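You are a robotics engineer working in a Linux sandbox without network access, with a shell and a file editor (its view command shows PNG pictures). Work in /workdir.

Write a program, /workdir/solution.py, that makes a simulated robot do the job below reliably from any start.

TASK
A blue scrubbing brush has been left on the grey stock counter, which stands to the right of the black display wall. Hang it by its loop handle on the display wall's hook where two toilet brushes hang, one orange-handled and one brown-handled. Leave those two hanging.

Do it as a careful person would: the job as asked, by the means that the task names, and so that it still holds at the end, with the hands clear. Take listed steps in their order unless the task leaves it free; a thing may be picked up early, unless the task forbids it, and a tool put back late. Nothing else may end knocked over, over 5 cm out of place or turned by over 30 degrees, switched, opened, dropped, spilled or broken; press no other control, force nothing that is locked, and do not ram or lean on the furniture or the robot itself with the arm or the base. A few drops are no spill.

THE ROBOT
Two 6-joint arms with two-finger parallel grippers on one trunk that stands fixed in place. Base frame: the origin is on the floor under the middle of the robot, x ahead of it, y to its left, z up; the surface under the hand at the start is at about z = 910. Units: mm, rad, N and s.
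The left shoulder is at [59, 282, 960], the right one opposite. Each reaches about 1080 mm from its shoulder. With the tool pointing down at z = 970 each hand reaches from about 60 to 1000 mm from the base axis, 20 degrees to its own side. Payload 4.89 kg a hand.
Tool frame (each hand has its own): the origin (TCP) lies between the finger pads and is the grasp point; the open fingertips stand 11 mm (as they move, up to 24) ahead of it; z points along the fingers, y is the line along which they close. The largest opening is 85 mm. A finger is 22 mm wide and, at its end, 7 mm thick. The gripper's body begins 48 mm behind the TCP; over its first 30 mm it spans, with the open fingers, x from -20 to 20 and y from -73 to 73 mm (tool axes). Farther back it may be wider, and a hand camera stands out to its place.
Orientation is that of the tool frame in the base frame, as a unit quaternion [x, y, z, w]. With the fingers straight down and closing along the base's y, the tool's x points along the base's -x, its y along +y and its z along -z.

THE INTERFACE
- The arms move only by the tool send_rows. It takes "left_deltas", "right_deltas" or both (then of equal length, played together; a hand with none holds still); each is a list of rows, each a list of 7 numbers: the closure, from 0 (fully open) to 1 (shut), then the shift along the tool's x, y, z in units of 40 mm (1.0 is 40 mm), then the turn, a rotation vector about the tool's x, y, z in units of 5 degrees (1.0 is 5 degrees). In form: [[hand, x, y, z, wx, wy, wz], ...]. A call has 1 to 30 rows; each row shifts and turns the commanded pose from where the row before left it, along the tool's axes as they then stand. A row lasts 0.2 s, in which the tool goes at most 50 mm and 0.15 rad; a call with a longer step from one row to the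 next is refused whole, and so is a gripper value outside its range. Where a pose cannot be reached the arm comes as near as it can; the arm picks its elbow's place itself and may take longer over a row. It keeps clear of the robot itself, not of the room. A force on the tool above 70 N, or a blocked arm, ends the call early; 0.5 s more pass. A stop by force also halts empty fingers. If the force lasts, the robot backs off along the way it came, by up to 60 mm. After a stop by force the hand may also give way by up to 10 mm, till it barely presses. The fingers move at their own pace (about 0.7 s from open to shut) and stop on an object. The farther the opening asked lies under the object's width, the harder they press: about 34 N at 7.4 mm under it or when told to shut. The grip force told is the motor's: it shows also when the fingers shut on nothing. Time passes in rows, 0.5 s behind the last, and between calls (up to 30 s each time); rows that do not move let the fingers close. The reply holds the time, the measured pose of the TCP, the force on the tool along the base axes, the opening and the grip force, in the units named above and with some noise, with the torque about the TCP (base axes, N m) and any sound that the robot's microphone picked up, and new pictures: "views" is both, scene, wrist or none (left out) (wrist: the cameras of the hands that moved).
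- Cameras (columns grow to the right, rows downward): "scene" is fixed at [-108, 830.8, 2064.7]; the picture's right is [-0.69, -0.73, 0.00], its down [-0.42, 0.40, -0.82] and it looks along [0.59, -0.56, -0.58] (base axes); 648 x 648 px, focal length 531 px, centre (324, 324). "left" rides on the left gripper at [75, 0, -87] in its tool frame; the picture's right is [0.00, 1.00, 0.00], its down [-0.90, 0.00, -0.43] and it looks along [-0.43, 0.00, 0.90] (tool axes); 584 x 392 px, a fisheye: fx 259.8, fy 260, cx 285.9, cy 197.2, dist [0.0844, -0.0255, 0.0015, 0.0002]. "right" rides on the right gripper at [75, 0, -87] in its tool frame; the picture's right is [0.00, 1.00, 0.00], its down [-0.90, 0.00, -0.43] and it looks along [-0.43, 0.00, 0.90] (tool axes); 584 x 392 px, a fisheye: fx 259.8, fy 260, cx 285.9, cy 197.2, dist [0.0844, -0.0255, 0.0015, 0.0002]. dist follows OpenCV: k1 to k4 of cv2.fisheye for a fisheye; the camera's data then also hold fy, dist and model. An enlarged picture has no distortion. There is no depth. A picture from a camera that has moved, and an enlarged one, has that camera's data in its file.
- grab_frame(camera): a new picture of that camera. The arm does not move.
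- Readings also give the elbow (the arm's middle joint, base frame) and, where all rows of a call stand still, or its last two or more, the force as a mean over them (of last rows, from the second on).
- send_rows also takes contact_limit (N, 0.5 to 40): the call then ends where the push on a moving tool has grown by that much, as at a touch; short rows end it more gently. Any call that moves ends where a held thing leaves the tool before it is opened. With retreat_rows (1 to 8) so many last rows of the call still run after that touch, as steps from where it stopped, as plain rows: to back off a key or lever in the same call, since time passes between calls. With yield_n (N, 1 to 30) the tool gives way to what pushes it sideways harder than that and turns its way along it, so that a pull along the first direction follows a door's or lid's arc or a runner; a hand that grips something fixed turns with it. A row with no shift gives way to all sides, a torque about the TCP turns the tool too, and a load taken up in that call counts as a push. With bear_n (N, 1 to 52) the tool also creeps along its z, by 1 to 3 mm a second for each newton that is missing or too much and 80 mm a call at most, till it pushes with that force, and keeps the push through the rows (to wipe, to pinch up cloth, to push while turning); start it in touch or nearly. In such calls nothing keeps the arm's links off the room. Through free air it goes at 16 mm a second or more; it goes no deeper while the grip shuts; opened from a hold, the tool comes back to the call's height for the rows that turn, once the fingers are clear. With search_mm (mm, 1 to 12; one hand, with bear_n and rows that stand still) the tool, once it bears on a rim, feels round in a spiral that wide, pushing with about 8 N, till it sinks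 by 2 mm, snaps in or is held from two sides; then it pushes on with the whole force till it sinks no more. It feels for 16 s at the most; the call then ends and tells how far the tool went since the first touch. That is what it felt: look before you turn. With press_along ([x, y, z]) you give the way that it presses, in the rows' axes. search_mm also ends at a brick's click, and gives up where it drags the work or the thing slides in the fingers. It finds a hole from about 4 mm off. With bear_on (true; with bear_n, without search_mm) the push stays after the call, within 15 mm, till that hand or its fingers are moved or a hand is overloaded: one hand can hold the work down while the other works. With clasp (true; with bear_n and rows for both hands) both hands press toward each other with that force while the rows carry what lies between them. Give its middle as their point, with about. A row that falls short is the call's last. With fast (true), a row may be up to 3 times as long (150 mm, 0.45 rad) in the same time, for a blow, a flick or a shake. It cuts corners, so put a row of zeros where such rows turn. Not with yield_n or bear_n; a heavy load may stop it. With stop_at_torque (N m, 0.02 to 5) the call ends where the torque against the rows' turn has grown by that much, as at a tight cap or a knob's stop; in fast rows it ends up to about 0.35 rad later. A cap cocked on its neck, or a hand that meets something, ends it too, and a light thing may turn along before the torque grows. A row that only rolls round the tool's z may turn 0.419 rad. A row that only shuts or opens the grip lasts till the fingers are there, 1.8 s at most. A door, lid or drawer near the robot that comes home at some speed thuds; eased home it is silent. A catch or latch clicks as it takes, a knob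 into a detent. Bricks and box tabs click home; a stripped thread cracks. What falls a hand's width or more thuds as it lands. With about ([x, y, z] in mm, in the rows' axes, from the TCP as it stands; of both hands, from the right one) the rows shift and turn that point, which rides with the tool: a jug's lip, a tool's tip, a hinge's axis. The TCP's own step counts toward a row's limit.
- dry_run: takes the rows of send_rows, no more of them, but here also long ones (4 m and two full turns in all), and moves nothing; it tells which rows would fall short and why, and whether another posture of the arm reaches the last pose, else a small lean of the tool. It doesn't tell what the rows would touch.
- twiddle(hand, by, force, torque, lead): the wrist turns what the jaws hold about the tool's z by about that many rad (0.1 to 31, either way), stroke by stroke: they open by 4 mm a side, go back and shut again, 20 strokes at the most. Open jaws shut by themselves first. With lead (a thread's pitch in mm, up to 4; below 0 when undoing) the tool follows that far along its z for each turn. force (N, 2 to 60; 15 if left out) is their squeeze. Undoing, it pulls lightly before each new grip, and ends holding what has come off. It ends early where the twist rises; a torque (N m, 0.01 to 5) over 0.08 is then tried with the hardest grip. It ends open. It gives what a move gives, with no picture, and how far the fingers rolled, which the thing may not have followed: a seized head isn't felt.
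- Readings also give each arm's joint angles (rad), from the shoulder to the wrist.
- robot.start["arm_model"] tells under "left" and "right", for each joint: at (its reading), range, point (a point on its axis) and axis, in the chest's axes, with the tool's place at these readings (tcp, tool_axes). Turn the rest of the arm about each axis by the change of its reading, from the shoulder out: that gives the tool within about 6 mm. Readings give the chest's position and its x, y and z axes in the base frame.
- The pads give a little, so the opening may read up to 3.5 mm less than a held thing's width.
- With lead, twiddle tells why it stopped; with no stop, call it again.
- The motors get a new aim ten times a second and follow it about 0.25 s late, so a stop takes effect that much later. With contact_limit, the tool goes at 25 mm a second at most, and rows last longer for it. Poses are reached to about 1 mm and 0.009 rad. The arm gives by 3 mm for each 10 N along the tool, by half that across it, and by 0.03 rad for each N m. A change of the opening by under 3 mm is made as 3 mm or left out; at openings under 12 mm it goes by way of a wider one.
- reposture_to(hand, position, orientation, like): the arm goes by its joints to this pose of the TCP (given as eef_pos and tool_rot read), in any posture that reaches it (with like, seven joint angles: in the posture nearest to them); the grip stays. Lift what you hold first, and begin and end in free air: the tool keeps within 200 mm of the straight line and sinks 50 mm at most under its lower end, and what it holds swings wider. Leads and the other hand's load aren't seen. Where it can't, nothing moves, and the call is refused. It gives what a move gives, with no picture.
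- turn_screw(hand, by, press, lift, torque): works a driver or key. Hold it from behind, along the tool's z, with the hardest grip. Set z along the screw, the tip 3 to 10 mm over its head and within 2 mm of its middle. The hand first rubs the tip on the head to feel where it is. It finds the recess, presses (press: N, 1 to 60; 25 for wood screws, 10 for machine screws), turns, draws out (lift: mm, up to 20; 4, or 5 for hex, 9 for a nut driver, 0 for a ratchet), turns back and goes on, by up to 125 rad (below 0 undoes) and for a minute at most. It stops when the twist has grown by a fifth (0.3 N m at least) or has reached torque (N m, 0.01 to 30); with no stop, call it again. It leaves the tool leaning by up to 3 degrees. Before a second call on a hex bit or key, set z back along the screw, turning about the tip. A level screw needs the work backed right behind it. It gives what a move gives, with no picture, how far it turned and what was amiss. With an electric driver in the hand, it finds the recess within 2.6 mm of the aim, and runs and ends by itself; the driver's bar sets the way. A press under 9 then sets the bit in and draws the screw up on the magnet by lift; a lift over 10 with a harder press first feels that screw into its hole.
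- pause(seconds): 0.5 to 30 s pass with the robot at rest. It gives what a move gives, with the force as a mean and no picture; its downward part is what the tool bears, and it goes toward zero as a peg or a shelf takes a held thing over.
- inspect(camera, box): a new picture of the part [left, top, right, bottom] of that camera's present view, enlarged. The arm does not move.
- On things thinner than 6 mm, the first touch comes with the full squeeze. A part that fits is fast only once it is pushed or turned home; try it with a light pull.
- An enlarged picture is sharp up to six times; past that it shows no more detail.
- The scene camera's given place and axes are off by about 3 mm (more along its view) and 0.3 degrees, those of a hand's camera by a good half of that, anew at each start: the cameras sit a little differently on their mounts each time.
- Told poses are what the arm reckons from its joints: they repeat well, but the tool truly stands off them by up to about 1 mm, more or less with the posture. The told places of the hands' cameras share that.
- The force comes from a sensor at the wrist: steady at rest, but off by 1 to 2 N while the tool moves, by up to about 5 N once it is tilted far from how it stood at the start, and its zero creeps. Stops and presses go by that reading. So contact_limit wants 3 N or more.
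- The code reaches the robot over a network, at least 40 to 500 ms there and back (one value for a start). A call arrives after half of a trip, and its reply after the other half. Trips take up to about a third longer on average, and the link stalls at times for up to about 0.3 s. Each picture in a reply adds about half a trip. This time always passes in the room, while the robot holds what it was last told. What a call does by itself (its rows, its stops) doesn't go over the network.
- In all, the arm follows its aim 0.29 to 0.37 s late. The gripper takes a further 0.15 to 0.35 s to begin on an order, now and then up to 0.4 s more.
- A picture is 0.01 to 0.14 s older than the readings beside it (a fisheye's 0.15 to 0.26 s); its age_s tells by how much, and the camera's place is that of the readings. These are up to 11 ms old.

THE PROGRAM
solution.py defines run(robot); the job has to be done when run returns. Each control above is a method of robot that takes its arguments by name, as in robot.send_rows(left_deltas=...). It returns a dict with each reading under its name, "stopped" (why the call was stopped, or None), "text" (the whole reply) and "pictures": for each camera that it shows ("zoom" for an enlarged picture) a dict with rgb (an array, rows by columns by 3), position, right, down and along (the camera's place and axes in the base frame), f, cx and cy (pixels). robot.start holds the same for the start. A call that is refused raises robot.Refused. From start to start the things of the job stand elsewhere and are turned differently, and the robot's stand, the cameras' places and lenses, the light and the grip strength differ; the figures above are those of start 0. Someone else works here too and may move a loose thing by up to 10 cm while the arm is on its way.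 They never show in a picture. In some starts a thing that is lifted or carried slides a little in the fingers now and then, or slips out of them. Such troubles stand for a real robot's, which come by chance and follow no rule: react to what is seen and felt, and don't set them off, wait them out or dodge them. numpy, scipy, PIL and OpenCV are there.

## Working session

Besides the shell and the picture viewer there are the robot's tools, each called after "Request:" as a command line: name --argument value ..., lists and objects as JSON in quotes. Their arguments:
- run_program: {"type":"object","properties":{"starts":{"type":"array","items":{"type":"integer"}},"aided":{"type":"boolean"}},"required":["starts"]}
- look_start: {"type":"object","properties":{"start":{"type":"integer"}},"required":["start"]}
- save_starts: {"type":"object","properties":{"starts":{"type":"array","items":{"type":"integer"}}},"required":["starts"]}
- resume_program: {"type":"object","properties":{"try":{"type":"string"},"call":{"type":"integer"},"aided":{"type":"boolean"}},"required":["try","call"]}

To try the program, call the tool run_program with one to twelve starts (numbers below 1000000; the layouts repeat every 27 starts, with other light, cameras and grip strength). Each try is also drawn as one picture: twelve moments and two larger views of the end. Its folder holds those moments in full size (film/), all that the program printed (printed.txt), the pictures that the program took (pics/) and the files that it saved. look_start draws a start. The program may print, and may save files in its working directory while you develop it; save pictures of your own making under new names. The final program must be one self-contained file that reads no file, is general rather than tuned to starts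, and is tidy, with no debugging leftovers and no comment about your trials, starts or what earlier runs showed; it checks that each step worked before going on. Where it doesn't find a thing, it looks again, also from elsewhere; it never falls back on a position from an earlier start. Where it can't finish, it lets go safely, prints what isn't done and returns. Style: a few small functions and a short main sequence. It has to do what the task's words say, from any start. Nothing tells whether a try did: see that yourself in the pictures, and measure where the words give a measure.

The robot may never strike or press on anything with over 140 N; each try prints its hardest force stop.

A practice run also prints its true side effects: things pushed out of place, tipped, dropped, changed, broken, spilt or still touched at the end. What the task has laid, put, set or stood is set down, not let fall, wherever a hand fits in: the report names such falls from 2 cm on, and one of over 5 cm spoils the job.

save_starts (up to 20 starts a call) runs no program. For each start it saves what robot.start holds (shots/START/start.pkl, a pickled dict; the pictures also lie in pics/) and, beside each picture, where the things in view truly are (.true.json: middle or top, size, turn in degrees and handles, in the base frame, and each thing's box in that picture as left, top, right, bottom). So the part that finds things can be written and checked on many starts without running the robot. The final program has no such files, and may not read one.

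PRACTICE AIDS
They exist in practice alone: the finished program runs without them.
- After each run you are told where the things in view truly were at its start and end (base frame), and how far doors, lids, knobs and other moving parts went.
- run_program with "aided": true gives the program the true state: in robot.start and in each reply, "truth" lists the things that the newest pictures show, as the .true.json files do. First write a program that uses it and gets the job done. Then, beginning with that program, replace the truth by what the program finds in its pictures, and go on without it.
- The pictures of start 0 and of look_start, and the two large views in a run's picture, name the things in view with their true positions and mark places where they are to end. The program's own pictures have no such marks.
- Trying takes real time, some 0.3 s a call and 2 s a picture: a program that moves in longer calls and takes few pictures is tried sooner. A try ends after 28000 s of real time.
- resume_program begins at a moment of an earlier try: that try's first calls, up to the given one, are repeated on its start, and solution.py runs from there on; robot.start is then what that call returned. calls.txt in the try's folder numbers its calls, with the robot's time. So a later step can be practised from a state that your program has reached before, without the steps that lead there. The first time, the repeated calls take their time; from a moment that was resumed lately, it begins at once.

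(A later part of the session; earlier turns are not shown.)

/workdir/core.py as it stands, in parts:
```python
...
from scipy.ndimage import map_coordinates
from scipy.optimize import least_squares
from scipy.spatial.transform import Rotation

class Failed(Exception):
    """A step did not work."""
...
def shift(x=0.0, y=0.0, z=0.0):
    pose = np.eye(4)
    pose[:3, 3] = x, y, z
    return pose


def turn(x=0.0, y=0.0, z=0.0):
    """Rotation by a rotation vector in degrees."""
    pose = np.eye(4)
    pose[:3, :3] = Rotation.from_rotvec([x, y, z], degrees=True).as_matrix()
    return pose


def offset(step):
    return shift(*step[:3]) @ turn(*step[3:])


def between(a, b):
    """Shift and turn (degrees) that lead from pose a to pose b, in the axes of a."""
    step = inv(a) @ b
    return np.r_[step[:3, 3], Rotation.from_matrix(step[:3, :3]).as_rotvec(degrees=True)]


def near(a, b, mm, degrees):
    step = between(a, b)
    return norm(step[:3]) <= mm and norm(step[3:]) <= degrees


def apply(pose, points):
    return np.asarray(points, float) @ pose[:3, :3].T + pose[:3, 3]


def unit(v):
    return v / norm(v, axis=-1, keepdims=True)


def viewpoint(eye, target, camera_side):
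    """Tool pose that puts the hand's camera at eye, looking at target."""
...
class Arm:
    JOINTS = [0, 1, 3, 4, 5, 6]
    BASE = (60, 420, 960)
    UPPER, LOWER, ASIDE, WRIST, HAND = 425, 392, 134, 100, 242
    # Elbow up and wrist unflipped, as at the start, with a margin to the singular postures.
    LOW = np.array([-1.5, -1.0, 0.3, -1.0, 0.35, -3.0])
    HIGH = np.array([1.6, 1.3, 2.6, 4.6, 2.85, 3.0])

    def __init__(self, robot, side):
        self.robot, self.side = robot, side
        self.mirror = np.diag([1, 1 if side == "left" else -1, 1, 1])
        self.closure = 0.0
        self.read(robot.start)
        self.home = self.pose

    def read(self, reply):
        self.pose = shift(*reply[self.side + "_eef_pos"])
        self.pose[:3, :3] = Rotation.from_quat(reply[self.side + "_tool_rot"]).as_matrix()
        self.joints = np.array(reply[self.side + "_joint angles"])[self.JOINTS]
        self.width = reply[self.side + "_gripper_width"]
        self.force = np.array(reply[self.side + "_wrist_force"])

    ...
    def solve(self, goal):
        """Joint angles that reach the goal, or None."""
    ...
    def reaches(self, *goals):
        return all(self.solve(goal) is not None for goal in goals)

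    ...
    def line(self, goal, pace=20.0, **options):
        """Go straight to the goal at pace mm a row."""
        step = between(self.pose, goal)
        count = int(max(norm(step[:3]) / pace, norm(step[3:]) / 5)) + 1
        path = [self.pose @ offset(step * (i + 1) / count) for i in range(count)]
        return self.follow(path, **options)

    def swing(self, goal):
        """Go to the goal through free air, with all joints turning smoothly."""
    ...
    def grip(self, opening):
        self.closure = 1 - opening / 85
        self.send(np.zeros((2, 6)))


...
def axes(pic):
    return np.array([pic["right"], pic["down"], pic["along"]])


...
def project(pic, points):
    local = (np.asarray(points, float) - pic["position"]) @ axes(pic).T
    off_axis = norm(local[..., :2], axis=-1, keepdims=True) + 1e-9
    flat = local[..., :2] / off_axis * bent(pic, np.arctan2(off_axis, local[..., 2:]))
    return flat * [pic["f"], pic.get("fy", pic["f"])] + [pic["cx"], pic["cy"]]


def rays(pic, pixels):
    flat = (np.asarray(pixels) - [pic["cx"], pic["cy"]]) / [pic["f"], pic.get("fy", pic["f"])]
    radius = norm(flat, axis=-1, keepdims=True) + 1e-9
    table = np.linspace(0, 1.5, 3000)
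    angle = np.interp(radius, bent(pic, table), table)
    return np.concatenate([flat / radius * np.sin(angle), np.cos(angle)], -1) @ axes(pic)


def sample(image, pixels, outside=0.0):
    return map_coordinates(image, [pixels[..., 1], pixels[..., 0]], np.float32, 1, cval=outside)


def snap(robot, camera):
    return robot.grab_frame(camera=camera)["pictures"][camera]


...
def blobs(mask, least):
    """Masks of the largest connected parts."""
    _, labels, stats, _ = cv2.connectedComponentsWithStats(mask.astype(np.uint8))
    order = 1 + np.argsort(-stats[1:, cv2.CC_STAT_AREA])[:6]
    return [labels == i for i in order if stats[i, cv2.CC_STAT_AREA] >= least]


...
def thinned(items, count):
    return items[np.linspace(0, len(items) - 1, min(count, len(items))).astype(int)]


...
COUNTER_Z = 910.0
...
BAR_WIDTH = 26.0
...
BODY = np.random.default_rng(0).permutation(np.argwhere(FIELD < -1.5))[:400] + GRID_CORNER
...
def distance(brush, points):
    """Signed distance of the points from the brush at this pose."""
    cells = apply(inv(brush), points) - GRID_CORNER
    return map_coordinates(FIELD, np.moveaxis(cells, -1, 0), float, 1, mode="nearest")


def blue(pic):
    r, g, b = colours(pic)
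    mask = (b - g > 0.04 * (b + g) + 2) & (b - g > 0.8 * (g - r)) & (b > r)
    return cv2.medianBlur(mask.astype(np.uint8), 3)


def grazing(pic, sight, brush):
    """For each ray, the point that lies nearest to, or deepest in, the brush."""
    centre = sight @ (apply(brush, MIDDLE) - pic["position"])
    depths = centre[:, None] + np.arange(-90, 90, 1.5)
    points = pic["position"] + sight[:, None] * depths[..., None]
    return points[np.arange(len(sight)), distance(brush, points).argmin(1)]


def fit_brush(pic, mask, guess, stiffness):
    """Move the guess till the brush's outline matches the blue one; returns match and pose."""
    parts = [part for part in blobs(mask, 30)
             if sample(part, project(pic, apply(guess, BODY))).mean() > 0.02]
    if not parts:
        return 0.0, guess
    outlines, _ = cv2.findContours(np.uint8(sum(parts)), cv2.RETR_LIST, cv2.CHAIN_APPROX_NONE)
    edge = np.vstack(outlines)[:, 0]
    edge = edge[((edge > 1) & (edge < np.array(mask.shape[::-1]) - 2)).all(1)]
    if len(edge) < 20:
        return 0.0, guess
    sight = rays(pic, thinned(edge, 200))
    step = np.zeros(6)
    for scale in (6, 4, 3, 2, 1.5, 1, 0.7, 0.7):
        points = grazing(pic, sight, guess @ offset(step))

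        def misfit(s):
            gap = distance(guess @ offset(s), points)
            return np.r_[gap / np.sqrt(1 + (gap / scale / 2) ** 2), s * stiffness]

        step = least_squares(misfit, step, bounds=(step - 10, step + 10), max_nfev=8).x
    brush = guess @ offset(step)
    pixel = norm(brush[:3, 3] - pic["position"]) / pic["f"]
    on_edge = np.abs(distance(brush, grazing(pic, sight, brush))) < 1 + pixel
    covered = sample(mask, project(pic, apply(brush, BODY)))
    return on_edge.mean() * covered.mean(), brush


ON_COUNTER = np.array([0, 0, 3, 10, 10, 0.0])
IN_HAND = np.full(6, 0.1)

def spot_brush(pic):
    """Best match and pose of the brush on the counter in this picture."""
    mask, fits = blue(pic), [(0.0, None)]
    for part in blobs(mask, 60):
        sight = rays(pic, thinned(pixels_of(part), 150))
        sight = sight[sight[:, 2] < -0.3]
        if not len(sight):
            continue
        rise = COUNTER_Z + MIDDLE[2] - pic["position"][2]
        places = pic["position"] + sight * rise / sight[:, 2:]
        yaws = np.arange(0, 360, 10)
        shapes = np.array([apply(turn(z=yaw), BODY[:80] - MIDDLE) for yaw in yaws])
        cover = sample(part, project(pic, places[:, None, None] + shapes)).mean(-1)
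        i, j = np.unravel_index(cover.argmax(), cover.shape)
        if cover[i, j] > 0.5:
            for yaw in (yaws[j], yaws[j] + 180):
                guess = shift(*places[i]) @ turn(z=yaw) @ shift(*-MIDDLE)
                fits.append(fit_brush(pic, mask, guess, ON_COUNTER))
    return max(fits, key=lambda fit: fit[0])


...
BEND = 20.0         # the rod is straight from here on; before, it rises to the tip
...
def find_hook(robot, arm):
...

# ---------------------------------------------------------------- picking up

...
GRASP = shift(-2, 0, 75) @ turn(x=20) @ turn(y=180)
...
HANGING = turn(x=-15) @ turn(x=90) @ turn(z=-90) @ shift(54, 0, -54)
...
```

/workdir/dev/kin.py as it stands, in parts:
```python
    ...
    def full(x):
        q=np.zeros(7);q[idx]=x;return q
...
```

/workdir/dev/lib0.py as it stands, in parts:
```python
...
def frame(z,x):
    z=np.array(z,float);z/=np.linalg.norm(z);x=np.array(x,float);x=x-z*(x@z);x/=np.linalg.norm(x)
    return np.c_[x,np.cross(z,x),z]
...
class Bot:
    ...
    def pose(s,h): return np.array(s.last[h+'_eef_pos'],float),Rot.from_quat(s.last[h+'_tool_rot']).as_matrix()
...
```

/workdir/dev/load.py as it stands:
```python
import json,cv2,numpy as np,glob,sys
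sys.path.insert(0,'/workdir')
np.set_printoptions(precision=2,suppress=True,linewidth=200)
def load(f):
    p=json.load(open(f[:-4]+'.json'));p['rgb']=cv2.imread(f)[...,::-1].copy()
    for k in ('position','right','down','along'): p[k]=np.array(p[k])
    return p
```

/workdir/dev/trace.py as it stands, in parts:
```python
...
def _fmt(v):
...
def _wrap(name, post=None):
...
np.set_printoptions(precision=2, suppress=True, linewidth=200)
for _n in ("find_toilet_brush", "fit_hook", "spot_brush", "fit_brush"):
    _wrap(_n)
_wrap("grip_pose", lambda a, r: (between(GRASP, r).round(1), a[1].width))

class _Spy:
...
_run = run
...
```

View /workdir/dev/m.png

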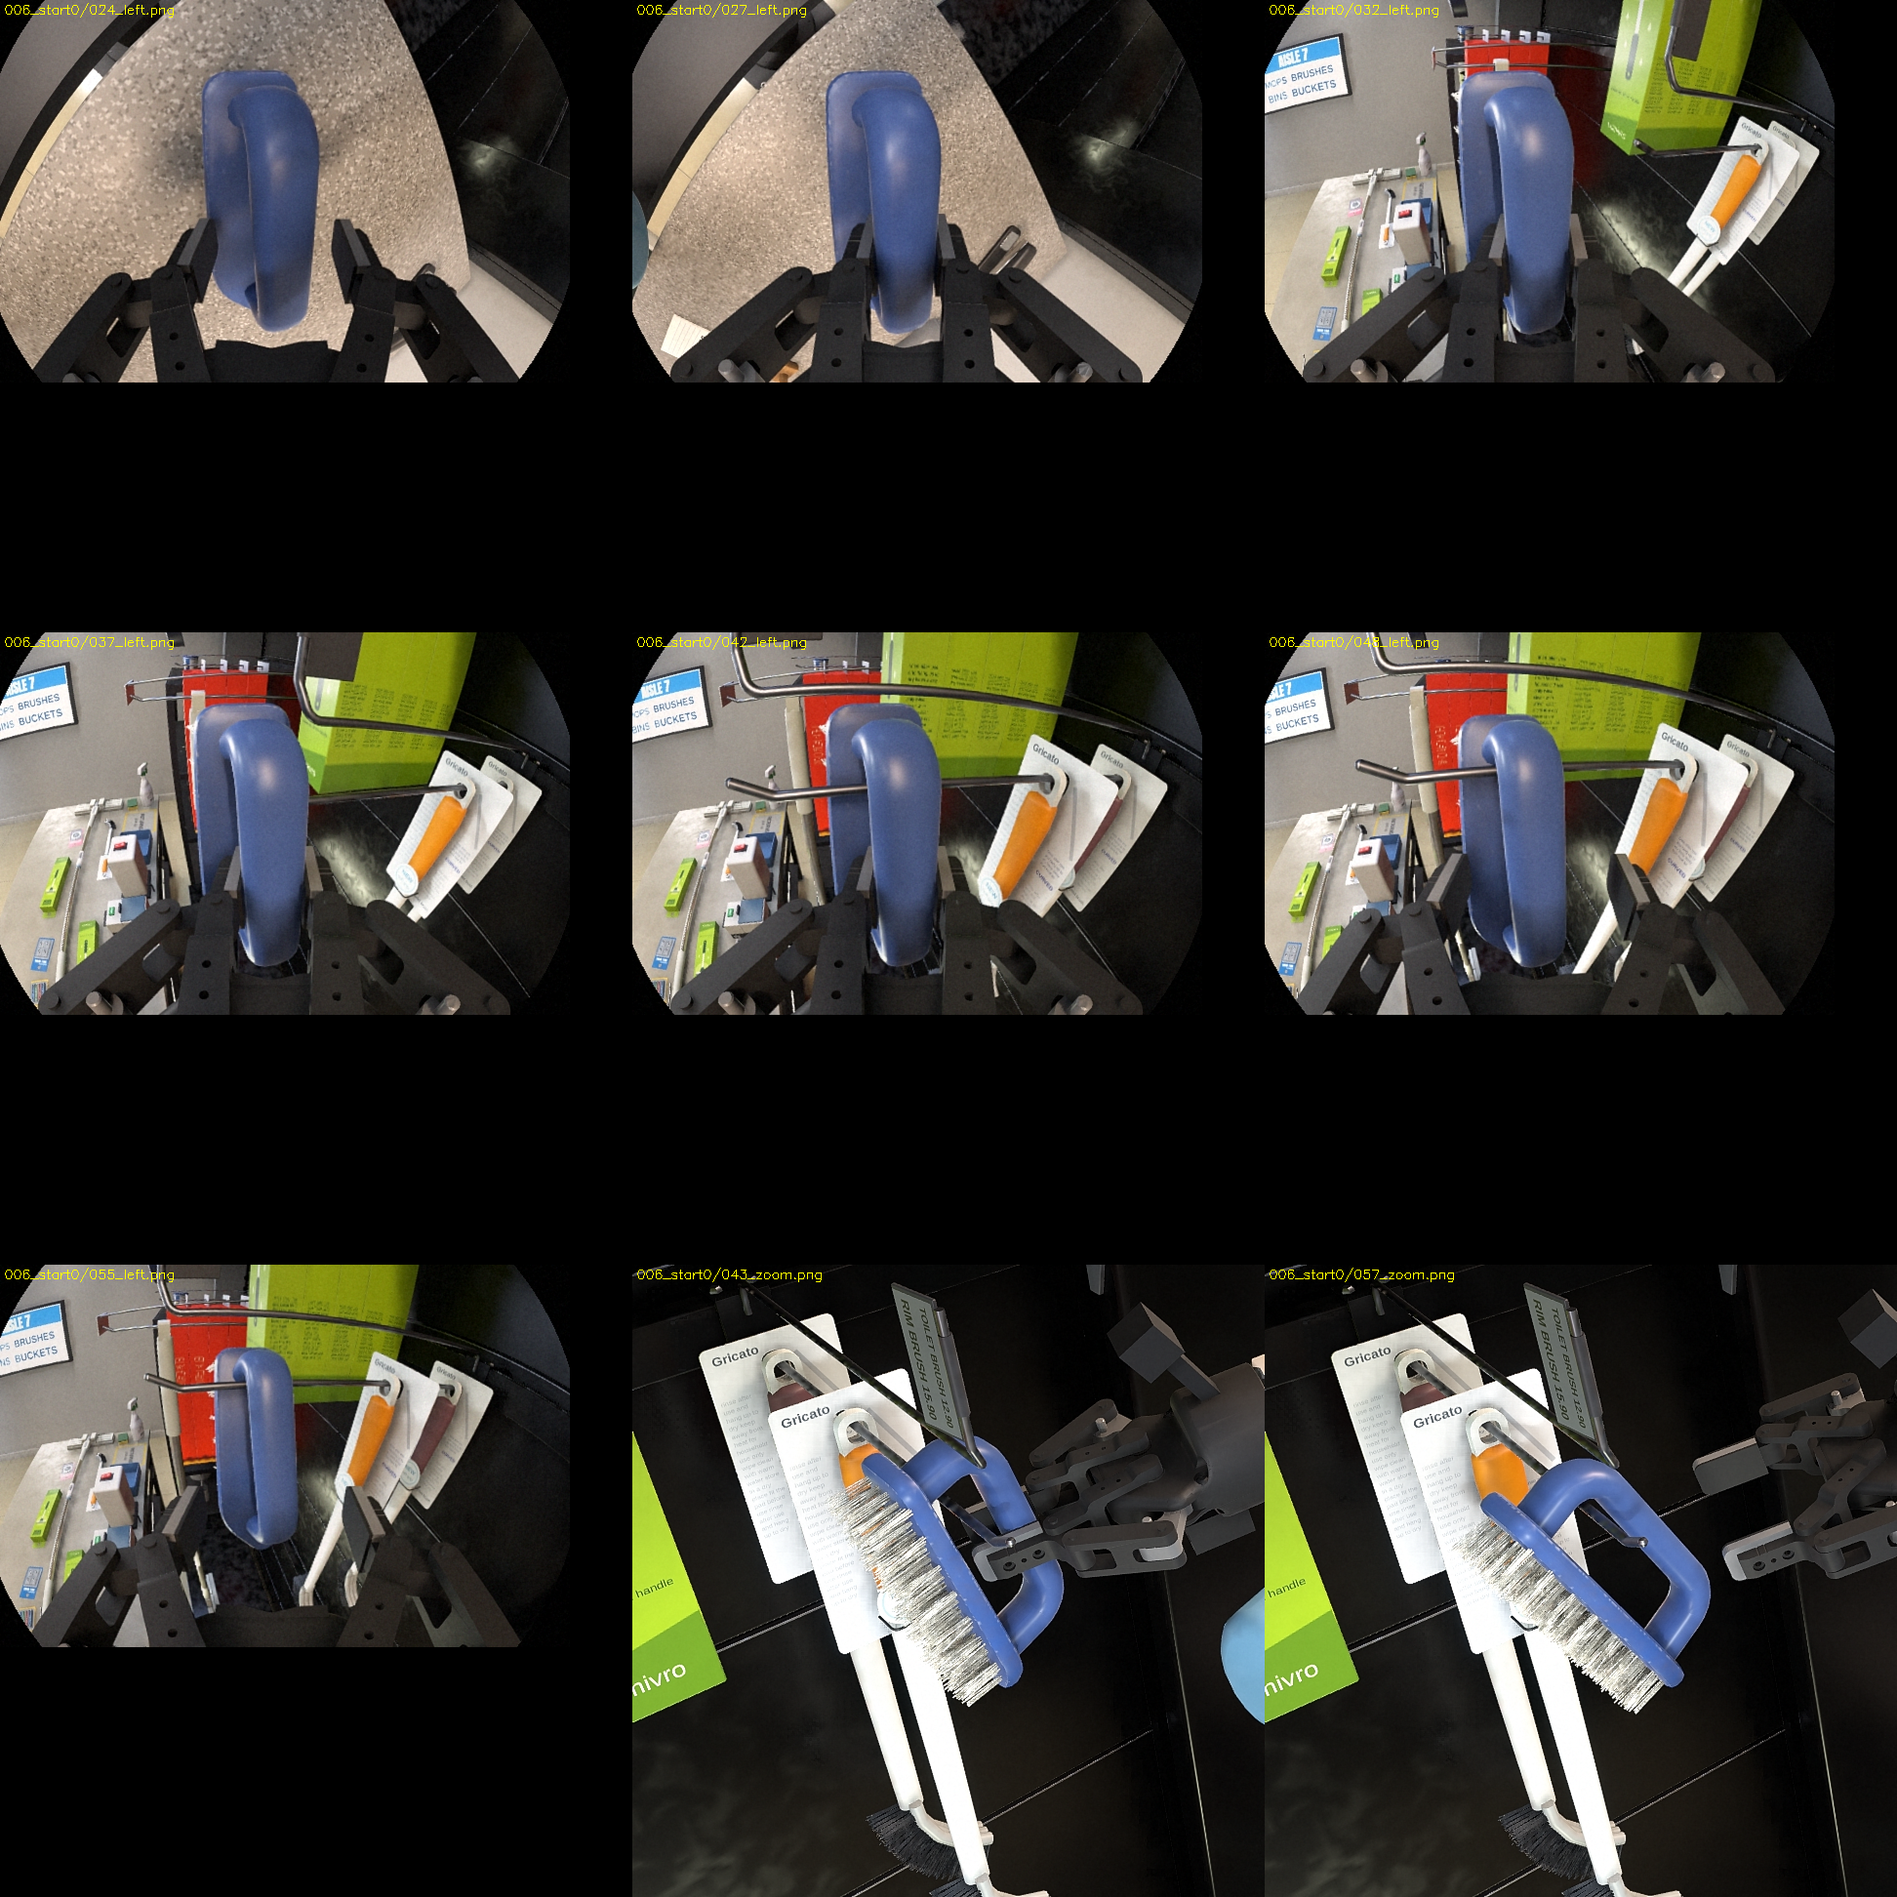

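```bash
cd /workdir; for f in 048 051 053 055; do cut -c1-60 runs/006_start0/pics/${f}_left.json; done; python3 - <<'E'
s=open('core.py').read()
a=s.index("def fit_brush(");b=s.index("ON_COUNTER = ")
s=s[:a]+'''def outline(pic, mask):
    """Points on the mask's border, each moved to where the colour changes."""
    contours, _ = cv2.findContours(mask, cv2.RETR_LIST, cv2.CHAIN_APPROX_NONE)
    edge = thinned(np.vstack(contours)[:, 0], 250)
    slopes = np.gradient(cv2.GaussianBlur(np.float32(mask), (0, 0), 2))[::-1]
    outward = unit(1e-9 - np.stack([sample(slope, edge) for slope in slopes], -1))
    across = edge[:, None] + outward[:, None] * np.arange(-3, 4)[:, None]
    profile = np.stack([sample(plane, across) for plane in cv2.split(pic["rgb"])], -1)
    profile -= profile[:, -1:]
    inside = (profile * profile[:, :1]).sum(-1) / ((profile[:, :1] ** 2).sum(-1) + 1)
    return edge + outward * (inside.clip(0, 1).sum(1, keepdims=True) - 3.5)


def fit_brush(pic, guess, stiffness, hidden=None):
    """Move the guess till the brush's outline matches the blue one; returns match and pose."""
    mask = blue(pic)
    in_view = np.pad(np.ones(np.subtract(mask.shape, 6), bool), 3)
    if hidden is not None:
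        in_view &= ~hidden
    parts = [part for part in blobs(mask, 30)
             if sample(part, project(pic, apply(guess, BODY))).mean() > 0.01]
    edge = outline(pic, np.uint8(sum(parts))) if parts else np.zeros((0, 2))
    sight = rays(pic, edge[sample(in_view, edge) > 0.5])
    if len(sight) < 20:
        return 0.0, guess
    step = np.zeros(6)
    for scale in np.geomspace(15, 0.7, 16):
        points = grazing(pic, sight, guess @ offset(step))
        gap = distance(guess @ offset(step), points)
        slope = np.array([distance(guess @ offset(step + d), points)
                          - distance(guess @ offset(step - d), points) for d in np.eye(6) / 4]) * 2
        weighted = slope / (1 + (gap / scale) ** 2)
        change = np.linalg.solve(weighted @ slope.T + np.diag(stiffness + scale / 20),
                                 weighted @ gap + stiffness * step)
        step -= change / max(1, np.abs(change).max() / 10)
    brush = guess @ offset(step)
    pixel = norm(brush[:3, 3] - pic["position"]) / pic["f"]
    on_edge = np.abs(distance(brush, grazing(pic, sight, brush))) < 1 + pixel
    body = project(pic, apply(brush, BODY))
    covered = sample(mask * in_view, body).sum() / max(sample(in_view, body).sum(), len(BODY) / 3)
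    return on_edge.mean() * covered, brush


def fingers(pic, arm):
    """The part of the hand camera's picture that the gripper may hide."""
    hidden = np.zeros(pic["rgb"].shape[:2], np.uint8)
    pad = arm.width / 2 - 3
    for side in (1, -1):
        for box in (((-14, 14), (pad, pad + 14), (-25, 25)), ((-21, 21), (pad - 3, 75), (-50, -20)),
                    ((-24, 24), (0, 75), (-60, -45))):
            corners = np.stack(np.meshgrid(*box), -1).reshape(-1, 3) * (1, side, 1)
            hull = cv2.convexHull(np.int32(project(pic, apply(arm.pose, corners))))
            cv2.fillConvexPoly(hidden, hull, 1)
    return hidden > 0


'''+s[b:]
s=s.replace("ON_COUNTER = np.array([0, 0, 3, 10, 10, 0.0])","ON_COUNTER = np.array([0, 0, 10, 100, 100, 0.0])").replace("IN_HAND = np.full(6, 0.1)","IN_HAND = np.full(6, 0.02)")
s=s.replace("fit_brush(pic, mask, guess, ON_COUNTER)","fit_brush(pic, guess, ON_COUNTER)").replace("from scipy.optimize import least_squares\n","")
open('core.py','w').write(s)
E
cat > dev/t9.py <<'E'
from load import *
from core import *
import time,pickle
d='/workdir/runs/006_start0/pics/'
s=pickle.load(open('/workdir/shots/0/start.pkl','rb'));a=Arm(type('R',(),{'start':s}),'left')
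def cam(p):
    T=shift(*p['position']);T[:3,:3]=axes(p).T;return T
C=inv(cam(s['pictures']['left']))@a.pose
ims=[]
for f in sorted(glob.glob(d+'*left.png'))[-11:-4]:
    p=load(f);a.pose=cam(p)@C;a.width=26.1;h=fingers(p,a)
    for k in range(3):
        t=time.time()
        m,b=fit_brush(p,a.pose@offset(np.random.randn(6)*[8,1,5,6,10,2]*(k>0))@inv(GRASP),IN_HAND,h)
        print(f[-12:],round(m,2),between(GRASP,inv(b)@a.pose),apply(inv(a.pose)@b,(-54,0,54)),round(time.time()-t,2))
    im=p['rgb'][...,::-1].copy();im[h,2]=150
    for q in outline(p,np.uint8(blobs(blue(p),30)[0])): im[int(round(q[1])),int(round(q[0]))]=(0,255,255)
    ims.append(cv2.resize(im,None,fx=1.5,fy=1.5))
cv2.imwrite('m.png',np.hstack([ims[0],ims[-1]]))
E
cd dev; python3 t9.py
```

```text
{"position": [488.6, 500.7, 1703.9], "right": [0.9316, -0.34
{"position": [471.4, 457.1, 1712.6], "right": [0.9315, -0.34
{"position": [471.4, 457.2, 1712.6], "right": [0.9315, -0.34
027_left.png 0.92 [-0.72  2.64  3.   -0.62  1.52  0.22] [ 52.22 -10.22  18.02] 0.13
027_left.png 0.9 [-4.8   0.45 -3.82 -5.3   5.42  1.29] [ 54.15 -11.27  27.93] 0.12
027_left.png 0.93 [-4.03  1.67 10.37  1.39  6.61  2.11] [ 54.21 -10.58  15.97] 0.1
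032_left.png 0.68 [-2.65 -0.03 -6.87 -6.7   3.17  0.69] [ 53.01 -11.03  28.53] 0.12
032_left.png 0.73 [ 2.67  3.22 -0.36 -1.45 -2.47 -1.24] [50.36 -9.81 17.69] 0.11
032_left.png 0.7 [-1.69  1.25 -3.46 -4.63  2.44  0.29] [ 52.62 -10.64  24.69] 0.13
035_left.png 0.72 [-2.15  2.42  2.19 -1.78  3.62  0.19] [ 52.91 -10.38  20.62] 0.1
035_left.png 0.64 [ 1.2   4.82 24.09 17.39  1.07 -0.14] [ 50.86 -12.48   0.35] 0.11
035_left.png 0.72 [ 2.21  2.94 -3.77 -3.07 -1.76 -1.72] [50.78 -9.81 21.43] 0.11
037_left.png 0.73 [ 0.15  2.91 -0.79 -1.84  0.91 -0.86] [51.68 -9.99 21.02] 0.09
037_left.png 0.73 [ 1.88  3.1  -2.91 -2.29 -1.18 -1.54] [50.84 -9.8  21.21] 0.11
037_left.png 0.68 [-14.33  -3.63  -8.23 -11.16  14.54   2.07] [ 57.06 -12.69  42.17] 0.12
040_left.png 0.6 [-1.16  2.85  6.91  1.05  2.64  0.33] [ 52.45 -10.08  15.44] 0.11
040_left.png 0.61 [ 1.26  2.59 -4.88 -3.44 -0.78 -1.35] [ 51.3  -10.01  23.32] 0.12
040_left.png 0.52 [  9.13   6.32  13.66  10.52 -14.04  -6.65] [44.54 -8.08 -2.74] 0.12
042_left.png 0.64 [ 1.46  2.66 -4.15 -3.14 -0.61 -1.35] [51.02 -9.93 22.81] 0.08
042_left.png 0.64 [ 2.84  3.77  1.13 -0.23 -2.16 -1.68] [50.12 -9.57 16.69] 0.11
042_left.png 0.61 [  2.66  -0.96 -15.71  -9.28  -2.03  -1.56] [ 50.77 -10.36  32.32] 0.12
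046_left.png 0.63 [ 1.52  2.86 -3.74 -3.1  -0.67 -1.56] [51.02 -9.9  22.34] 0.11
046_left.png 0.61 [ 4.97  4.42 -0.47 -0.37 -4.55 -2.92] [49.02 -9.28 16.32] 0.11
046_left.png 0.62 [ 4.22  2.44 -9.12 -5.01 -3.46 -2.72] [49.87 -9.66 25.05] 0.11cut: runs/006_start0/pics/051_left.json: No such file or directory
```

View /workdir/dev/m.png

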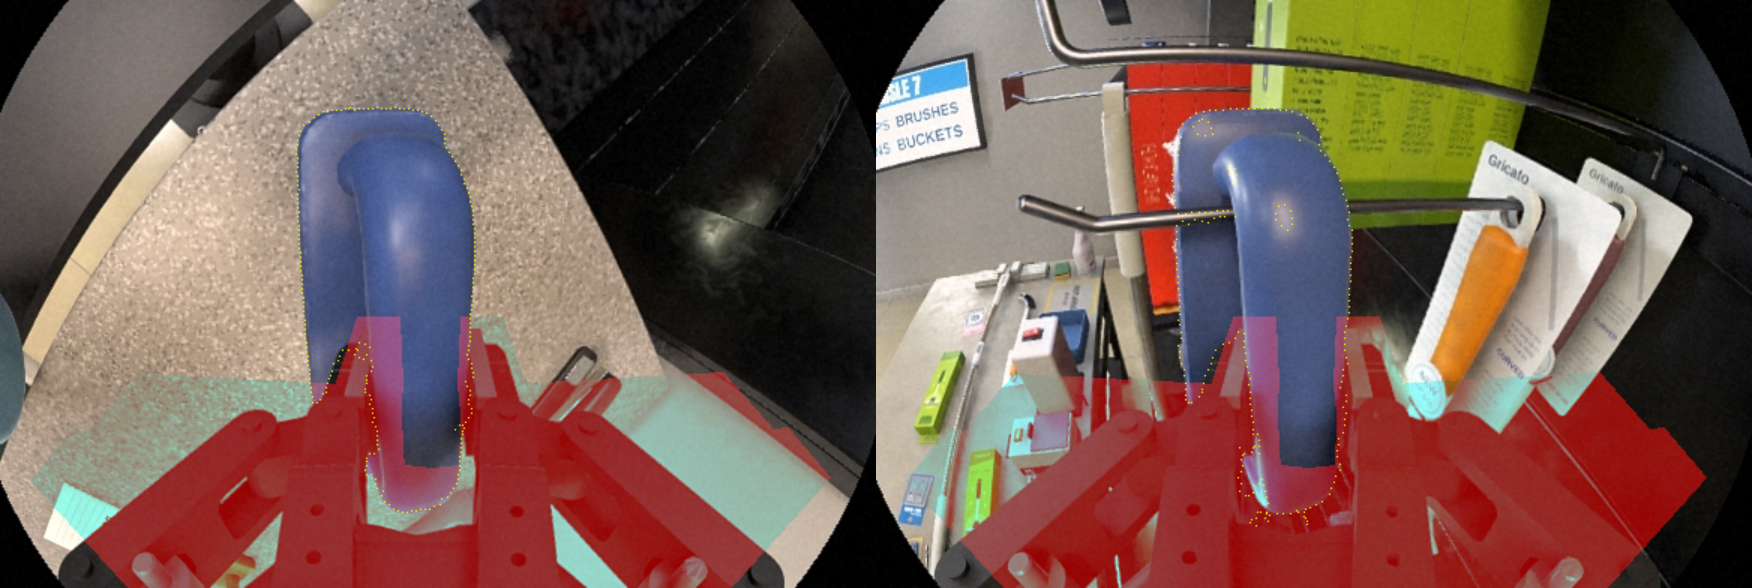

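```bash
cd /workdir; python3 - <<'E'
s=open('core.py').read()
s=s.replace("def fit_brush(pic, guess, stiffness, hidden=None):","def fit_brush(pic, guess, stiffness, pivot=np.eye(4), hidden=None):")
s=s.replace("guess @ offset(step + d)","moved(step + d)").replace("guess @ offset(step - d)","moved(step - d)").replace("guess @ offset(step)","moved(step)")
s=s.replace('''    mask = blue(pic)
    in_view''','''    def moved(step):
        return guess @ pivot @ offset(step) @ inv(pivot)

    mask = blue(pic)
    in_view''')
s=s.replace('''(((-14, 14), (pad, pad + 14), (-25, 25)), ((-21, 21), (pad - 3, 75), (-50, -20)),
                    ((-24, 24), (0, 75), (-60, -45)))''','''(((-14, 14), (pad, pad + 22), (-25, 25)), ((-21, 21), (pad, 75), (-60, -20)))''')
s=s.replace("IN_HAND = np.full(6, 0.02)","IN_HAND = np.array([0.02, 0.2, 0.05, 2, 0.05, 10])").replace("scale / 20","scale / 50")
open('core.py','w').write(s)
s=open('dev/t9.py').read()
s=s.replace("[8,1,5,6,10,2]","[8,1,5,0,10,0]").replace("IN_HAND,h","IN_HAND,GRASP,h")
open('dev/t9.py','w').write(s)
E
cd dev; python3 t9.py; cd ..; cat core.py > solution.py; cat >> solution.py <<'E'
def run(robot):
    a=Arm(robot,'left');a.closure=1-71/85
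    def dry(goal,c):
        st=between(a.pose,goal); path=[a.pose@offset(st*(i+1)/8) for i in range(8)]
        rows=[[c,*(between(p,q)/[40,40,40,5,5,5]).tolist()] for p,q in zip([a.pose]+path,path)]
        return robot.dry_run(left_deltas=rows)
    r=dry(a.pose@shift(z=-70),a.closure);print(r)
    for psi in (20,28,35):
      for X,Y in ((522,549),(572,549),(400,549),(572,599),(572,500),(572,699),(360,699)):
        g=shift(X,Y,1657)@turn(x=-5)@HANGING@shift(6,0,75)@turn(x=psi)@turn(y=180)
        print(psi,X,Y,np.round(a.solve(g),2) if a.reaches(g) else None,dry(g,.3)['text'][:200])
E
```

```text
027_left.png 0.99 [ 0.36  2.94 -0.12 -1.31 -0.07 -0.36] [ 51.73 -10.25  19.55] 0.14
027_left.png 0.99 [ 0.22  2.95 -0.1  -1.34  0.12 -0.39] [ 51.81 -10.24  19.7 ] 0.13
027_left.png 0.99 [ 0.29  2.93 -0.16 -1.37  0.04 -0.38] [ 51.76 -10.24  19.68] 0.13
032_left.png 0.76 [-0.37  2.82  0.88 -1.36  1.16 -0.28] [ 52.03 -10.2   19.67] 0.13
032_left.png 0.76 [-0.8   2.98  1.92 -1.2   1.93 -0.37] [ 52.24 -10.22  19.37] 0.13
032_left.png 0.7 [ 4.01  2.88  2.96  0.19 -4.67 -0.42] [49.27 -9.66 12.85] 0.13
035_left.png 0.74 [-0.51  3.    3.09 -0.66  1.65 -0.29] [ 52.07 -10.11  18.03] 0.13
035_left.png 0.74 [-0.41  3.    2.94 -0.66  1.47 -0.29] [ 52.02 -10.12  18.02] 0.13
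035_left.png 0.75 [-2.03  2.93  1.46 -1.32  3.41 -0.21] [ 52.89 -10.37  21.22] 0.14
037_left.png 0.77 [-0.43  2.95  1.28 -0.89  1.55 -0.34] [ 51.97 -10.11  19.71] 0.14
037_left.png 0.76 [-0.39  2.98  1.57 -0.77  1.52 -0.34] [ 51.95 -10.1   19.41] 0.14
037_left.png 0.77 [-0.28  2.95  1.33 -0.84  1.32 -0.33] [ 51.9  -10.11  19.46] 0.13
040_left.png 0.66 [-0.29  2.88  0.56 -1.14  0.94 -0.23] [ 52.01 -10.24  19.83] 0.14
040_left.png 0.66 [-0.71  2.94  0.81 -1.08  1.5  -0.26] [ 52.25 -10.25  20.11] 0.14
040_left.png 0.65 [-4.1   3.1   0.28 -1.31  5.36 -0.16] [ 54.08 -10.63  24.38] 0.13
042_left.png 0.69 [ 0.66  2.84  1.41 -0.85  0.06 -0.27] [ 51.37 -10.06  18.23] 0.14
042_left.png 0.68 [-3.39  2.94 -0.17 -1.59  5.13 -0.1 ] [ 53.42 -10.64  24.49] 0.14
042_left.png 0.68 [-1.77  2.81 -0.37 -1.56  3.18 -0.13] [ 52.61 -10.46  22.77] 0.13
046_left.png 0.69 [-0.81  2.83  0.08 -1.48  1.9  -0.22] [ 52.18 -10.33  21.13] 0.13
046_left.png 0.69 [-0.05  2.77  0.38 -1.36  0.85 -0.23] [ 51.8  -10.21  19.89] 0.13
046_left.png 0.64 [ 3.23  2.79  2.08 -0.13 -3.59 -0.42] [49.85 -9.65 14.54] 0.14
```

Request:
resume_program --try "006_start0" --call 38

```text
start 0: the program ran to its end; ended at 76 s after 22 calls; force stops 0; side effects: none; picture: runs/007_start0/film.png
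truly, at the start (base frame, mm): scrubbing brush middle [337.0, -56.0, 952.0], turned -40.0 degrees; brush hook top [607.0, 599.0, 1659.0], turned -90.0 degrees; rubber stamp middle [500.0, -430.0, 949.0], turned -90.0 degrees; light switch rocker middle [828.0, -150.0, 1243.0], turned to 7.0 degrees (shut -7.0, open 7.0); tape dispenser middle [670.0, -250.0, 946.0], turned -96.0 degrees; orange-handled curved toilet brush middle [630.0, 596.0, 1440.0], turned -90.0 degrees; ink pad middle [670.0, -470.0, 918.0], turned -90.0 degrees; stapler arm middle [633.0, -31.0, 951.0], turned to -0.0 degrees (shut 0.0, open 9.0); stapler middle [633.0, -30.0, 926.0], turned -78.0 degrees; delivery card middle [330.0, -470.0, 911.0], turned -86.0 degrees; brown-handled curved toilet brush middle [727.0, 597.0, 1440.0], turned -90.0 degrees
truly, at the end (base frame, mm): scrubbing brush middle [522.0, 594.0, 1601.0], turned -89.0 degrees; brush hook top [607.0, 599.0, 1659.0], turned -90.0 degrees; brush ticket holder middle [481.0, 607.0, 1754.0], turned to 0.0 degrees (shut 0.0, open 80.0); boxed squeegee middle [579.0, 753.0, 1755.0], turned -90.0 degrees; orange-handled curved toilet brush middle [630.0, 596.0, 1440.0], turned -90.0 degrees; brown-handled curved toilet brush middle [727.0, 597.0, 1440.0], turned -90.0 degrees; rubber stamp middle [500.0, -430.0, 949.0], turned -90.0 degrees; delivery card middle [330.0, -470.0, 911.0], turned -86.0 degrees; squeegee ticket holder middle [390.0, 754.0, 1910.0], turned to 0.0 degrees (shut 0.0, open 120.0); measuring jug middle [640.0, -730.0, 982.0], turned 110.0 degrees; ink pad middle [670.0, -470.0, 918.0], turned -90.0 degrees
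truly, parts that move: light switch rocker turns from -7 (shut) to 7 (open) degrees: 7 at the start, 7 to 7 on the way, 7 at the end; stapler arm turns from 0 (shut) to 9 (open) degrees: -0 at the start, -0 to -0 on the way, -0 at the end; brush ticket holder turns from 0 (shut) to 80 (open) degrees: 0 at the start, 0 to 0 on the way, 0 at the end; squeegee ticket holder turns from 0 (shut) to 120 (open) degrees: 0 at the start, 0 to 0 on the way, 0 at the end; second stock counter drawer slides from 0 (shut) to 475 (open) mm: 0 at the start, 0 to 0 on the way, 0 at the end
dy; short by 5.0 mm and 0.0 rad; no clear posture reaches the last pose from here; it does with the tool turned by [0.244, -0.087, 0.035] rad about the base axes)", 'pictures': {}}
20 522 549 [-0.02 -0.02  0.98  1.8   2.64 -2.36] left hand would fall short: row 5, 6, 7, 8 (row 5: the arm would meet the robot's body; short by 7.0 mm and 0.017 rad; no clear posture reaches the last pose from here; it does with the tool turned by
20 572 549 [-0.02  0.1   0.85  1.79  2.64 -2.36] left hand would fall short: row 5, 6, 7, 8 (row 5: the arm would meet the robot's body; short by 9.0 mm and 0.017 rad; no clear posture reaches the last pose from here; it does with the tool turned by
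20 400 549 [-0.04 -0.29  1.19  1.76  2.63 -2.37] left hand would fall short: row 6, 7, 8 (row 6: the arm would meet the robot's body; short by 15.0 mm and 0.017 rad; another posture of the arm reaches the last pose)
20 572 599 [-0.14  0.08  0.9   1.94  2.54 -2.5 ] every row is in reach
20 572 500 [ 0.09  0.13  0.77  1.59  2.72 -2.17] left hand would fall short: row 3, 4, 5, 6, 7, 8 (row 3: the arm would meet the robot's body; short by 10.0 mm and 0.017 rad; no clear posture reaches the last pose from here; it does with the tool tu
20 572 699 [-0.38  0.08  0.92  2.1   2.34 -2.68] every row is in reach
20 360 699 [-0.77 -0.41  1.32  2.12  1.97 -2.87] every row is in reach
28 522 549 [-0.06 -0.09  1.1   2.05  2.49 -2.54] every row is in reach
28 572 549 [-0.06  0.02  0.98  2.05  2.5  -2.53] every row is in reach
28 400 549 [-0.1  -0.36  1.28  2.    2.46 -2.57] every row is in reach
28 572 599 [-0.18  0.01  1.01  2.13  2.39 -2.63] every row is in reach
28 572 500 [ 0.07  0.05  0.94  1.93  2.6  -2.41] left hand would fall short: row 6, 7, 8 (row 6: the arm would meet the robot's body; short by 10.0 mm and 0.017 rad; no clear posture reaches the last pose from here; it does with the tool turned by [
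28 572 699 [-0.44  0.01  1.01  2.23  2.16 -2.76] every row is in reach
28 360 699 [-0.98 -0.48  1.37  2.14  1.64 -2.95] every row is in reach
35 522 549 [-0.12 -0.15  1.18  2.19  2.34 -2.65] every row is in reach
35 572 549 [-0.1  -0.04  1.07  2.2   2.36 -2.64] every row is in reach
35 400 549 [-0.19 -0.42  1.35  2.13  2.27 -2.69] every row is in reach
35 572 599 [-0.24 -0.05  1.09  2.25  2.23 -2.71] every row is in reach
35 572 500 [ 0.03 -0.01  1.04  2.13  2.48 -2.55] every row is in reach
35 572 699 [-0.5  -0.04  1.09  2.31  1.98 -2.81] every row is in reach
35 360 699 None every row is in reach
```

```bash
cd /workdir; python3 - <<'E'
s=open('core.py').read()
s=s.replace("4.6, 2.85, 3.0","4.6, 2.56, 3.0").replace("cv2.RETR_LIST","cv2.RETR_EXTERNAL").replace("np.geomspace(15, 0.7, 16)","np.geomspace(15, 0.8, 24)")
s=s.replace("        self.closure = 0.0\n","        self.closure = 0.0\n        self.held = None        # pose of the tool on the brush while it is gripped\n        self.taken_from = None  # where that brush stood\n")
s=s[:s.index("# ---------------------------------------------------------------- picking up")]
s+='''# ---------------------------------------------------------------- at the counter

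# Tool poses in the brush frame. Leaning sideways keeps the hand off the forearm at the hook.
GRASP = shift(5, 0, 75) @ turn(x=30) @ turn(y=180)
UPRIGHT_GRASPS = [shift(0, 0, 75) @ turn(z=yaw) @ turn(y=180) for yaw in (0, 180)]
HOVER = 110.0
OPENING = 60.0


def raised(pose, height=HOVER):
    return shift(z=height) @ pose


def can_take(arm, tool):
    return arm.reaches(*(raised(tool, z) @ turn(z=yaw) for z in (0, HOVER) for yaw in (-4, 4)))


def park(arm):
    """Move the hand up and out to its own side."""
    arm.swing(arm.mirror @ shift(400, 540, 1260) @ arm.mirror @ turn(y=180))


def find_brush(robot, arm):
    for x, y in ((400, -100), (480, -220), (340, 0)):
        arm.swing(viewpoint((x, y, 1330), (x + 70, y - 20, COUNTER_Z), (-1, 0, 0)))
        for camera in (arm.side, "scene"):
            match, brush = spot_brush(snap(robot, camera))
            if match > 0.65:
                return brush
    raise Failed("the scrubbing brush is not to be seen on the counter")


def look_closely(robot, arm, guess, stiffness, pivot=np.eye(4)):
    pic = snap(robot, arm.side)
    return fit_brush(pic, guess, stiffness, pivot, fingers(pic, arm))


def holds(arm):
    return arm.held is not None and 10 < arm.width < BAR_WIDTH + 10


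def check_grip(robot, arm):
    """Measure anew how the brush sits in the fingers."""
    for _ in range(2):
        match, brush = look_closely(robot, arm, arm.pose @ inv(arm.held), IN_HAND, arm.held)
        if match > 0.4 and holds(arm):
            arm.held = inv(brush) @ arm.pose
            return
    raise Failed("the brush is not seen in the hand")


def pick_up(robot, arm, brush, grasp):
    """Take the brush by its bar, watching on the way down that it stays where it was."""
    arm.closure = 1 - OPENING / 85
    arm.swing(raised(brush @ grasp))
    for height, leeway in ((45, 25), (0, 8), (None, 6)):
        match, seen = look_closely(robot, arm, brush, ON_COUNTER)
        if match < 0.5 or not near(brush, seen, leeway, leeway):
            raise Failed("the brush is no longer where it was")
        brush = seen
        if height is not None and arm.line(raised(brush @ grasp, height), contact_limit=8):
            raise Failed("the hand met something above the brush")
    arm.held, arm.taken_from = inv(brush) @ arm.pose, brush
    arm.grip(0)
    if not holds(arm) or arm.line(raised(arm.pose), 12):
        raise Failed("the brush did not come up")
    check_grip(robot, arm)
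    if not near(grasp, arm.held, 15, 20):
        raise Failed("the brush sits askew in the fingers")


def set_down(arm, place):
    """Lower the held brush till the counter bears it."""
    arm.swing(raised(place @ arm.held))
    arm.line(raised(place @ arm.held, 12), contact_limit=6)
    arm.line(raised(place @ arm.held, -6), 1.5, contact_limit=4)


def let_go(arm):
    arm.held = None
    arm.grip(OPENING)
    arm.line(raised(arm.pose, max(0, COUNTER_Z + 75 + HOVER - arm.pose[2, 3])))


def bare_spots(pic, brush):
    """Places with nothing but counter, or the brush itself, around them; nearest first."""
    lab = cv2.cvtColor(cv2.medianBlur(pic["rgb"], 9), cv2.COLOR_RGB2LAB).astype(np.float32)
    disc = np.array([(x, y, 0) for x in range(-100, 101, 10) for y in range(-100, 101, 10)
                     if np.hypot(x, y) <= 100])
    usual = [np.median(sample(plane, project(pic, brush[:3, 3] + disc))) for plane in cv2.split(lab)]
    bare = np.uint8(norm((lab - usual) / (55, 12, 12), axis=-1) < 1)
    box = np.stack(np.meshgrid((-100, 100), (-55, 55), (0, 90)), -1).reshape(-1, 3)
    cv2.fillConvexPoly(bare, cv2.convexHull(np.int32(project(pic, apply(brush, box)))), 1)
    spots = [brush[:3, 3] + (x, y, 0) for x in range(-270, 271, 30) for y in range(-270, 271, 30)]
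    spots = [spot for spot in spots if sample(bare, project(pic, spot + disc)).mean() > 0.985]
    return sorted(spots, key=lambda spot: norm(spot - brush[:3, 3]))


def pass_over(robot, giver, taker, brush):
    """With one hand, set the brush down where and how the other one can take it."""
    def handy(place):
        return all(can_take(taker, shift(25, -25) @ place @ turn(z=yaw) @ GRASP)
                   for yaw in (-20, -10, 0, 10, 20))

    plans = ((grasp, place)
             for spot in bare_spots(snap(robot, taker.side), brush)
             for yaw in (0, 30, -30, 60, -60, 90, -90, 135, -135)
             for place in [shift(*spot - brush[:3, 3]) @ brush @ turn(z=yaw)] if handy(place)
             for grasp in UPRIGHT_GRASPS
             if can_take(giver, brush @ grasp) and can_take(giver, place @ grasp))
    grasp, place = next(plans, (None, None))
    if grasp is None:
        raise Failed("the brush cannot be brought within reach")
    park(taker)
    pick_up(robot, giver, brush, grasp)
    set_down(giver, place)
    let_go(giver)


# ---------------------------------------------------------------- at the hook

# Where the rod lies in the loop of the hanging brush, and that brush's pose on the rod.
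SEAT = np.array([-54.0, 0.0, 56.0])
HANGING = turn(x=-20) @ turn(x=90) @ turn(z=-90) @ shift(*-SEAT)
# Way of the seat (along the rod, above it): over the tip, then on under the ticket arm.
BELOW_HOOK = (-80, -110)
THREADING = ((-65, 22), (-5, 22), (28, 10.5), (70, 9.5))


def at_hook(arm, hook, x, z):
    return hook @ shift(x, 0, z) @ HANGING @ arm.held


def thread(robot, arm, hook):
    """Lead the loop onto the rod; after a touch, go back a stage and measure again."""
    stage = 0
    for _ in range(12):
        check_grip(robot, arm)
        goal = at_hook(arm, hook, *THREADING[stage])
        if arm.line(goal, 5, contact_limit=5):
            stage = max(stage - 1, 0)
        elif near(arm.pose, goal, 3, 3):
            stage += 1
        if stage == len(THREADING):
            return
    raise Failed("the loop did not go onto the hook")


def lower_onto_rod(robot, arm, hook):
    check_grip(robot, arm)
    for _ in range(2):
        touched = arm.line(at_hook(arm, hook, THREADING[-1][0], -10), 1, contact_limit=3.5)
        check_grip(robot, arm)
        if touched and hangs(arm.pose @ inv(arm.held), hook):
            return
    raise Failed("the rod was not felt in the loop")


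def hangs(brush, hook):
    """Whether the rod's straight part runs through the loop and the loop is down on it."""
    x, y, z = apply(inv(hook) @ brush, SEAT)
    return x > BEND + BAR_WIDTH / 2 and abs(y) < 16 and abs(z) < 7


def hang(robot, arm, hook):
    if not arm.reaches(*(at_hook(arm, hook, *stage) for stage in THREADING)):
        raise Failed("the hook is out of reach with this grip")
    arm.swing(at_hook(arm, hook, *BELOW_HOOK))
    try:
        arm.line(at_hook(arm, hook, *THREADING[0]))
        thread(robot, arm, hook)
        lower_onto_rod(robot, arm, hook)
    except Failed:
        along = apply(inv(hook) @ arm.pose @ inv(arm.held), SEAT)[0]
        for x, z in THREADING[::-1]:
            if x < along + 5:
                arm.line(at_hook(arm, hook, x, z), 5, contact_limit=15)
        arm.line(at_hook(arm, hook, *BELOW_HOOK))
        raise


def release(robot, arm, hook):
    """Open the hand and draw it clear; returns whether the brush is seen to hang."""
    brush, arm.held = arm.pose @ inv(arm.held), None
    arm.grip(OPENING + 10)
    arm.line(arm.pose @ shift(z=-70), 10)
    for _ in range(3):
        robot.pause(seconds=1)
        match, seen = look_closely(robot, arm, brush, ON_HOOK, shift(*SEAT))
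        arm.line(shift(-25, 0, -15) @ arm.pose)
        if match > 0.4 and hangs(seen, hook):
            return True
    return False


# ---------------------------------------------------------------- the job

def run(robot):
    left, right = Arm(robot, "left"), Arm(robot, "right")
    hook = None
    for _ in range(7):
        try:
            park(right)
            if hook is None:
                hook = find_hook(robot, left)
            brush = find_brush(robot, left)
            if not can_take(left, brush @ GRASP):
                pass_over(robot, right, left, brush)
                continue
            pick_up(robot, left, brush, GRASP)
            hang(robot, left, hook)
            if release(robot, left, hook):
                print("The scrubbing brush hangs on the hook.")
                return
        except Failed as trouble:
            print(f"Trouble: {trouble}.")
            for arm in (left, right):
                if holds(arm):
                    set_down(arm, arm.taken_from)
                let_go(arm)
    print("Not done: the scrubbing brush is not seen to hang on the hook.")
'''
s=s.replace("IN_HAND = np.array([0.02, 0.2, 0.05, 2, 0.05, 10])\n","IN_HAND = np.array([0.02, 0.2, 0.05, 2, 0.05, 10])\nON_HOOK = np.array([0.02, 0.02, 0.02, 2, 0.05, 2])\n")
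open('core.py','w').write(s)
s=open('dev/trace.py').read()
s=s.replace('"spot_brush", "fit_brush")','"spot_brush", "look_closely")').replace('''_wrap("grip_pose", lambda a, r: (between(GRASP, r).round(1), a[1].width))''','''_wrap("check_grip", lambda a, r: "%s seat %s" % (between(GRASP, a[1].held).round(1), apply(a[1].pose @ inv(a[1].held), SEAT).round(1)))
_wrap("hangs", lambda a, r: "%s %s" % (r, apply(inv(a[1]) @ a[0], SEAT).round(1)))
_wrap("bare_spots", lambda a, r: "%d %s" % (len(r), r[:2]))
_wrap("set_down", lambda a, r: _fmt(a[1]))''')
open('dev/trace.py','w').write(s)
E
cat >> dev/trace.py <<'E'


import builtins as _b
_LOG = []


def print(*a):
    _LOG.append(" ".join(str(x) for x in a))


def run(robot):
    try:
        _run(_Spy(robot))
    finally:
        open("log.txt", "w").write("\n".join(_LOG) + "\n")
        for l in _LOG:
            if l.startswith(("Trouble", "The ", "Not", "fit_hook", "hangs", "set_down")) or ("STOP" in l and "as was asked" not in l):
                _b.print(l[:220])
E
cat core.py dev/trace.py > solution.py
```

```text
(no output)
```

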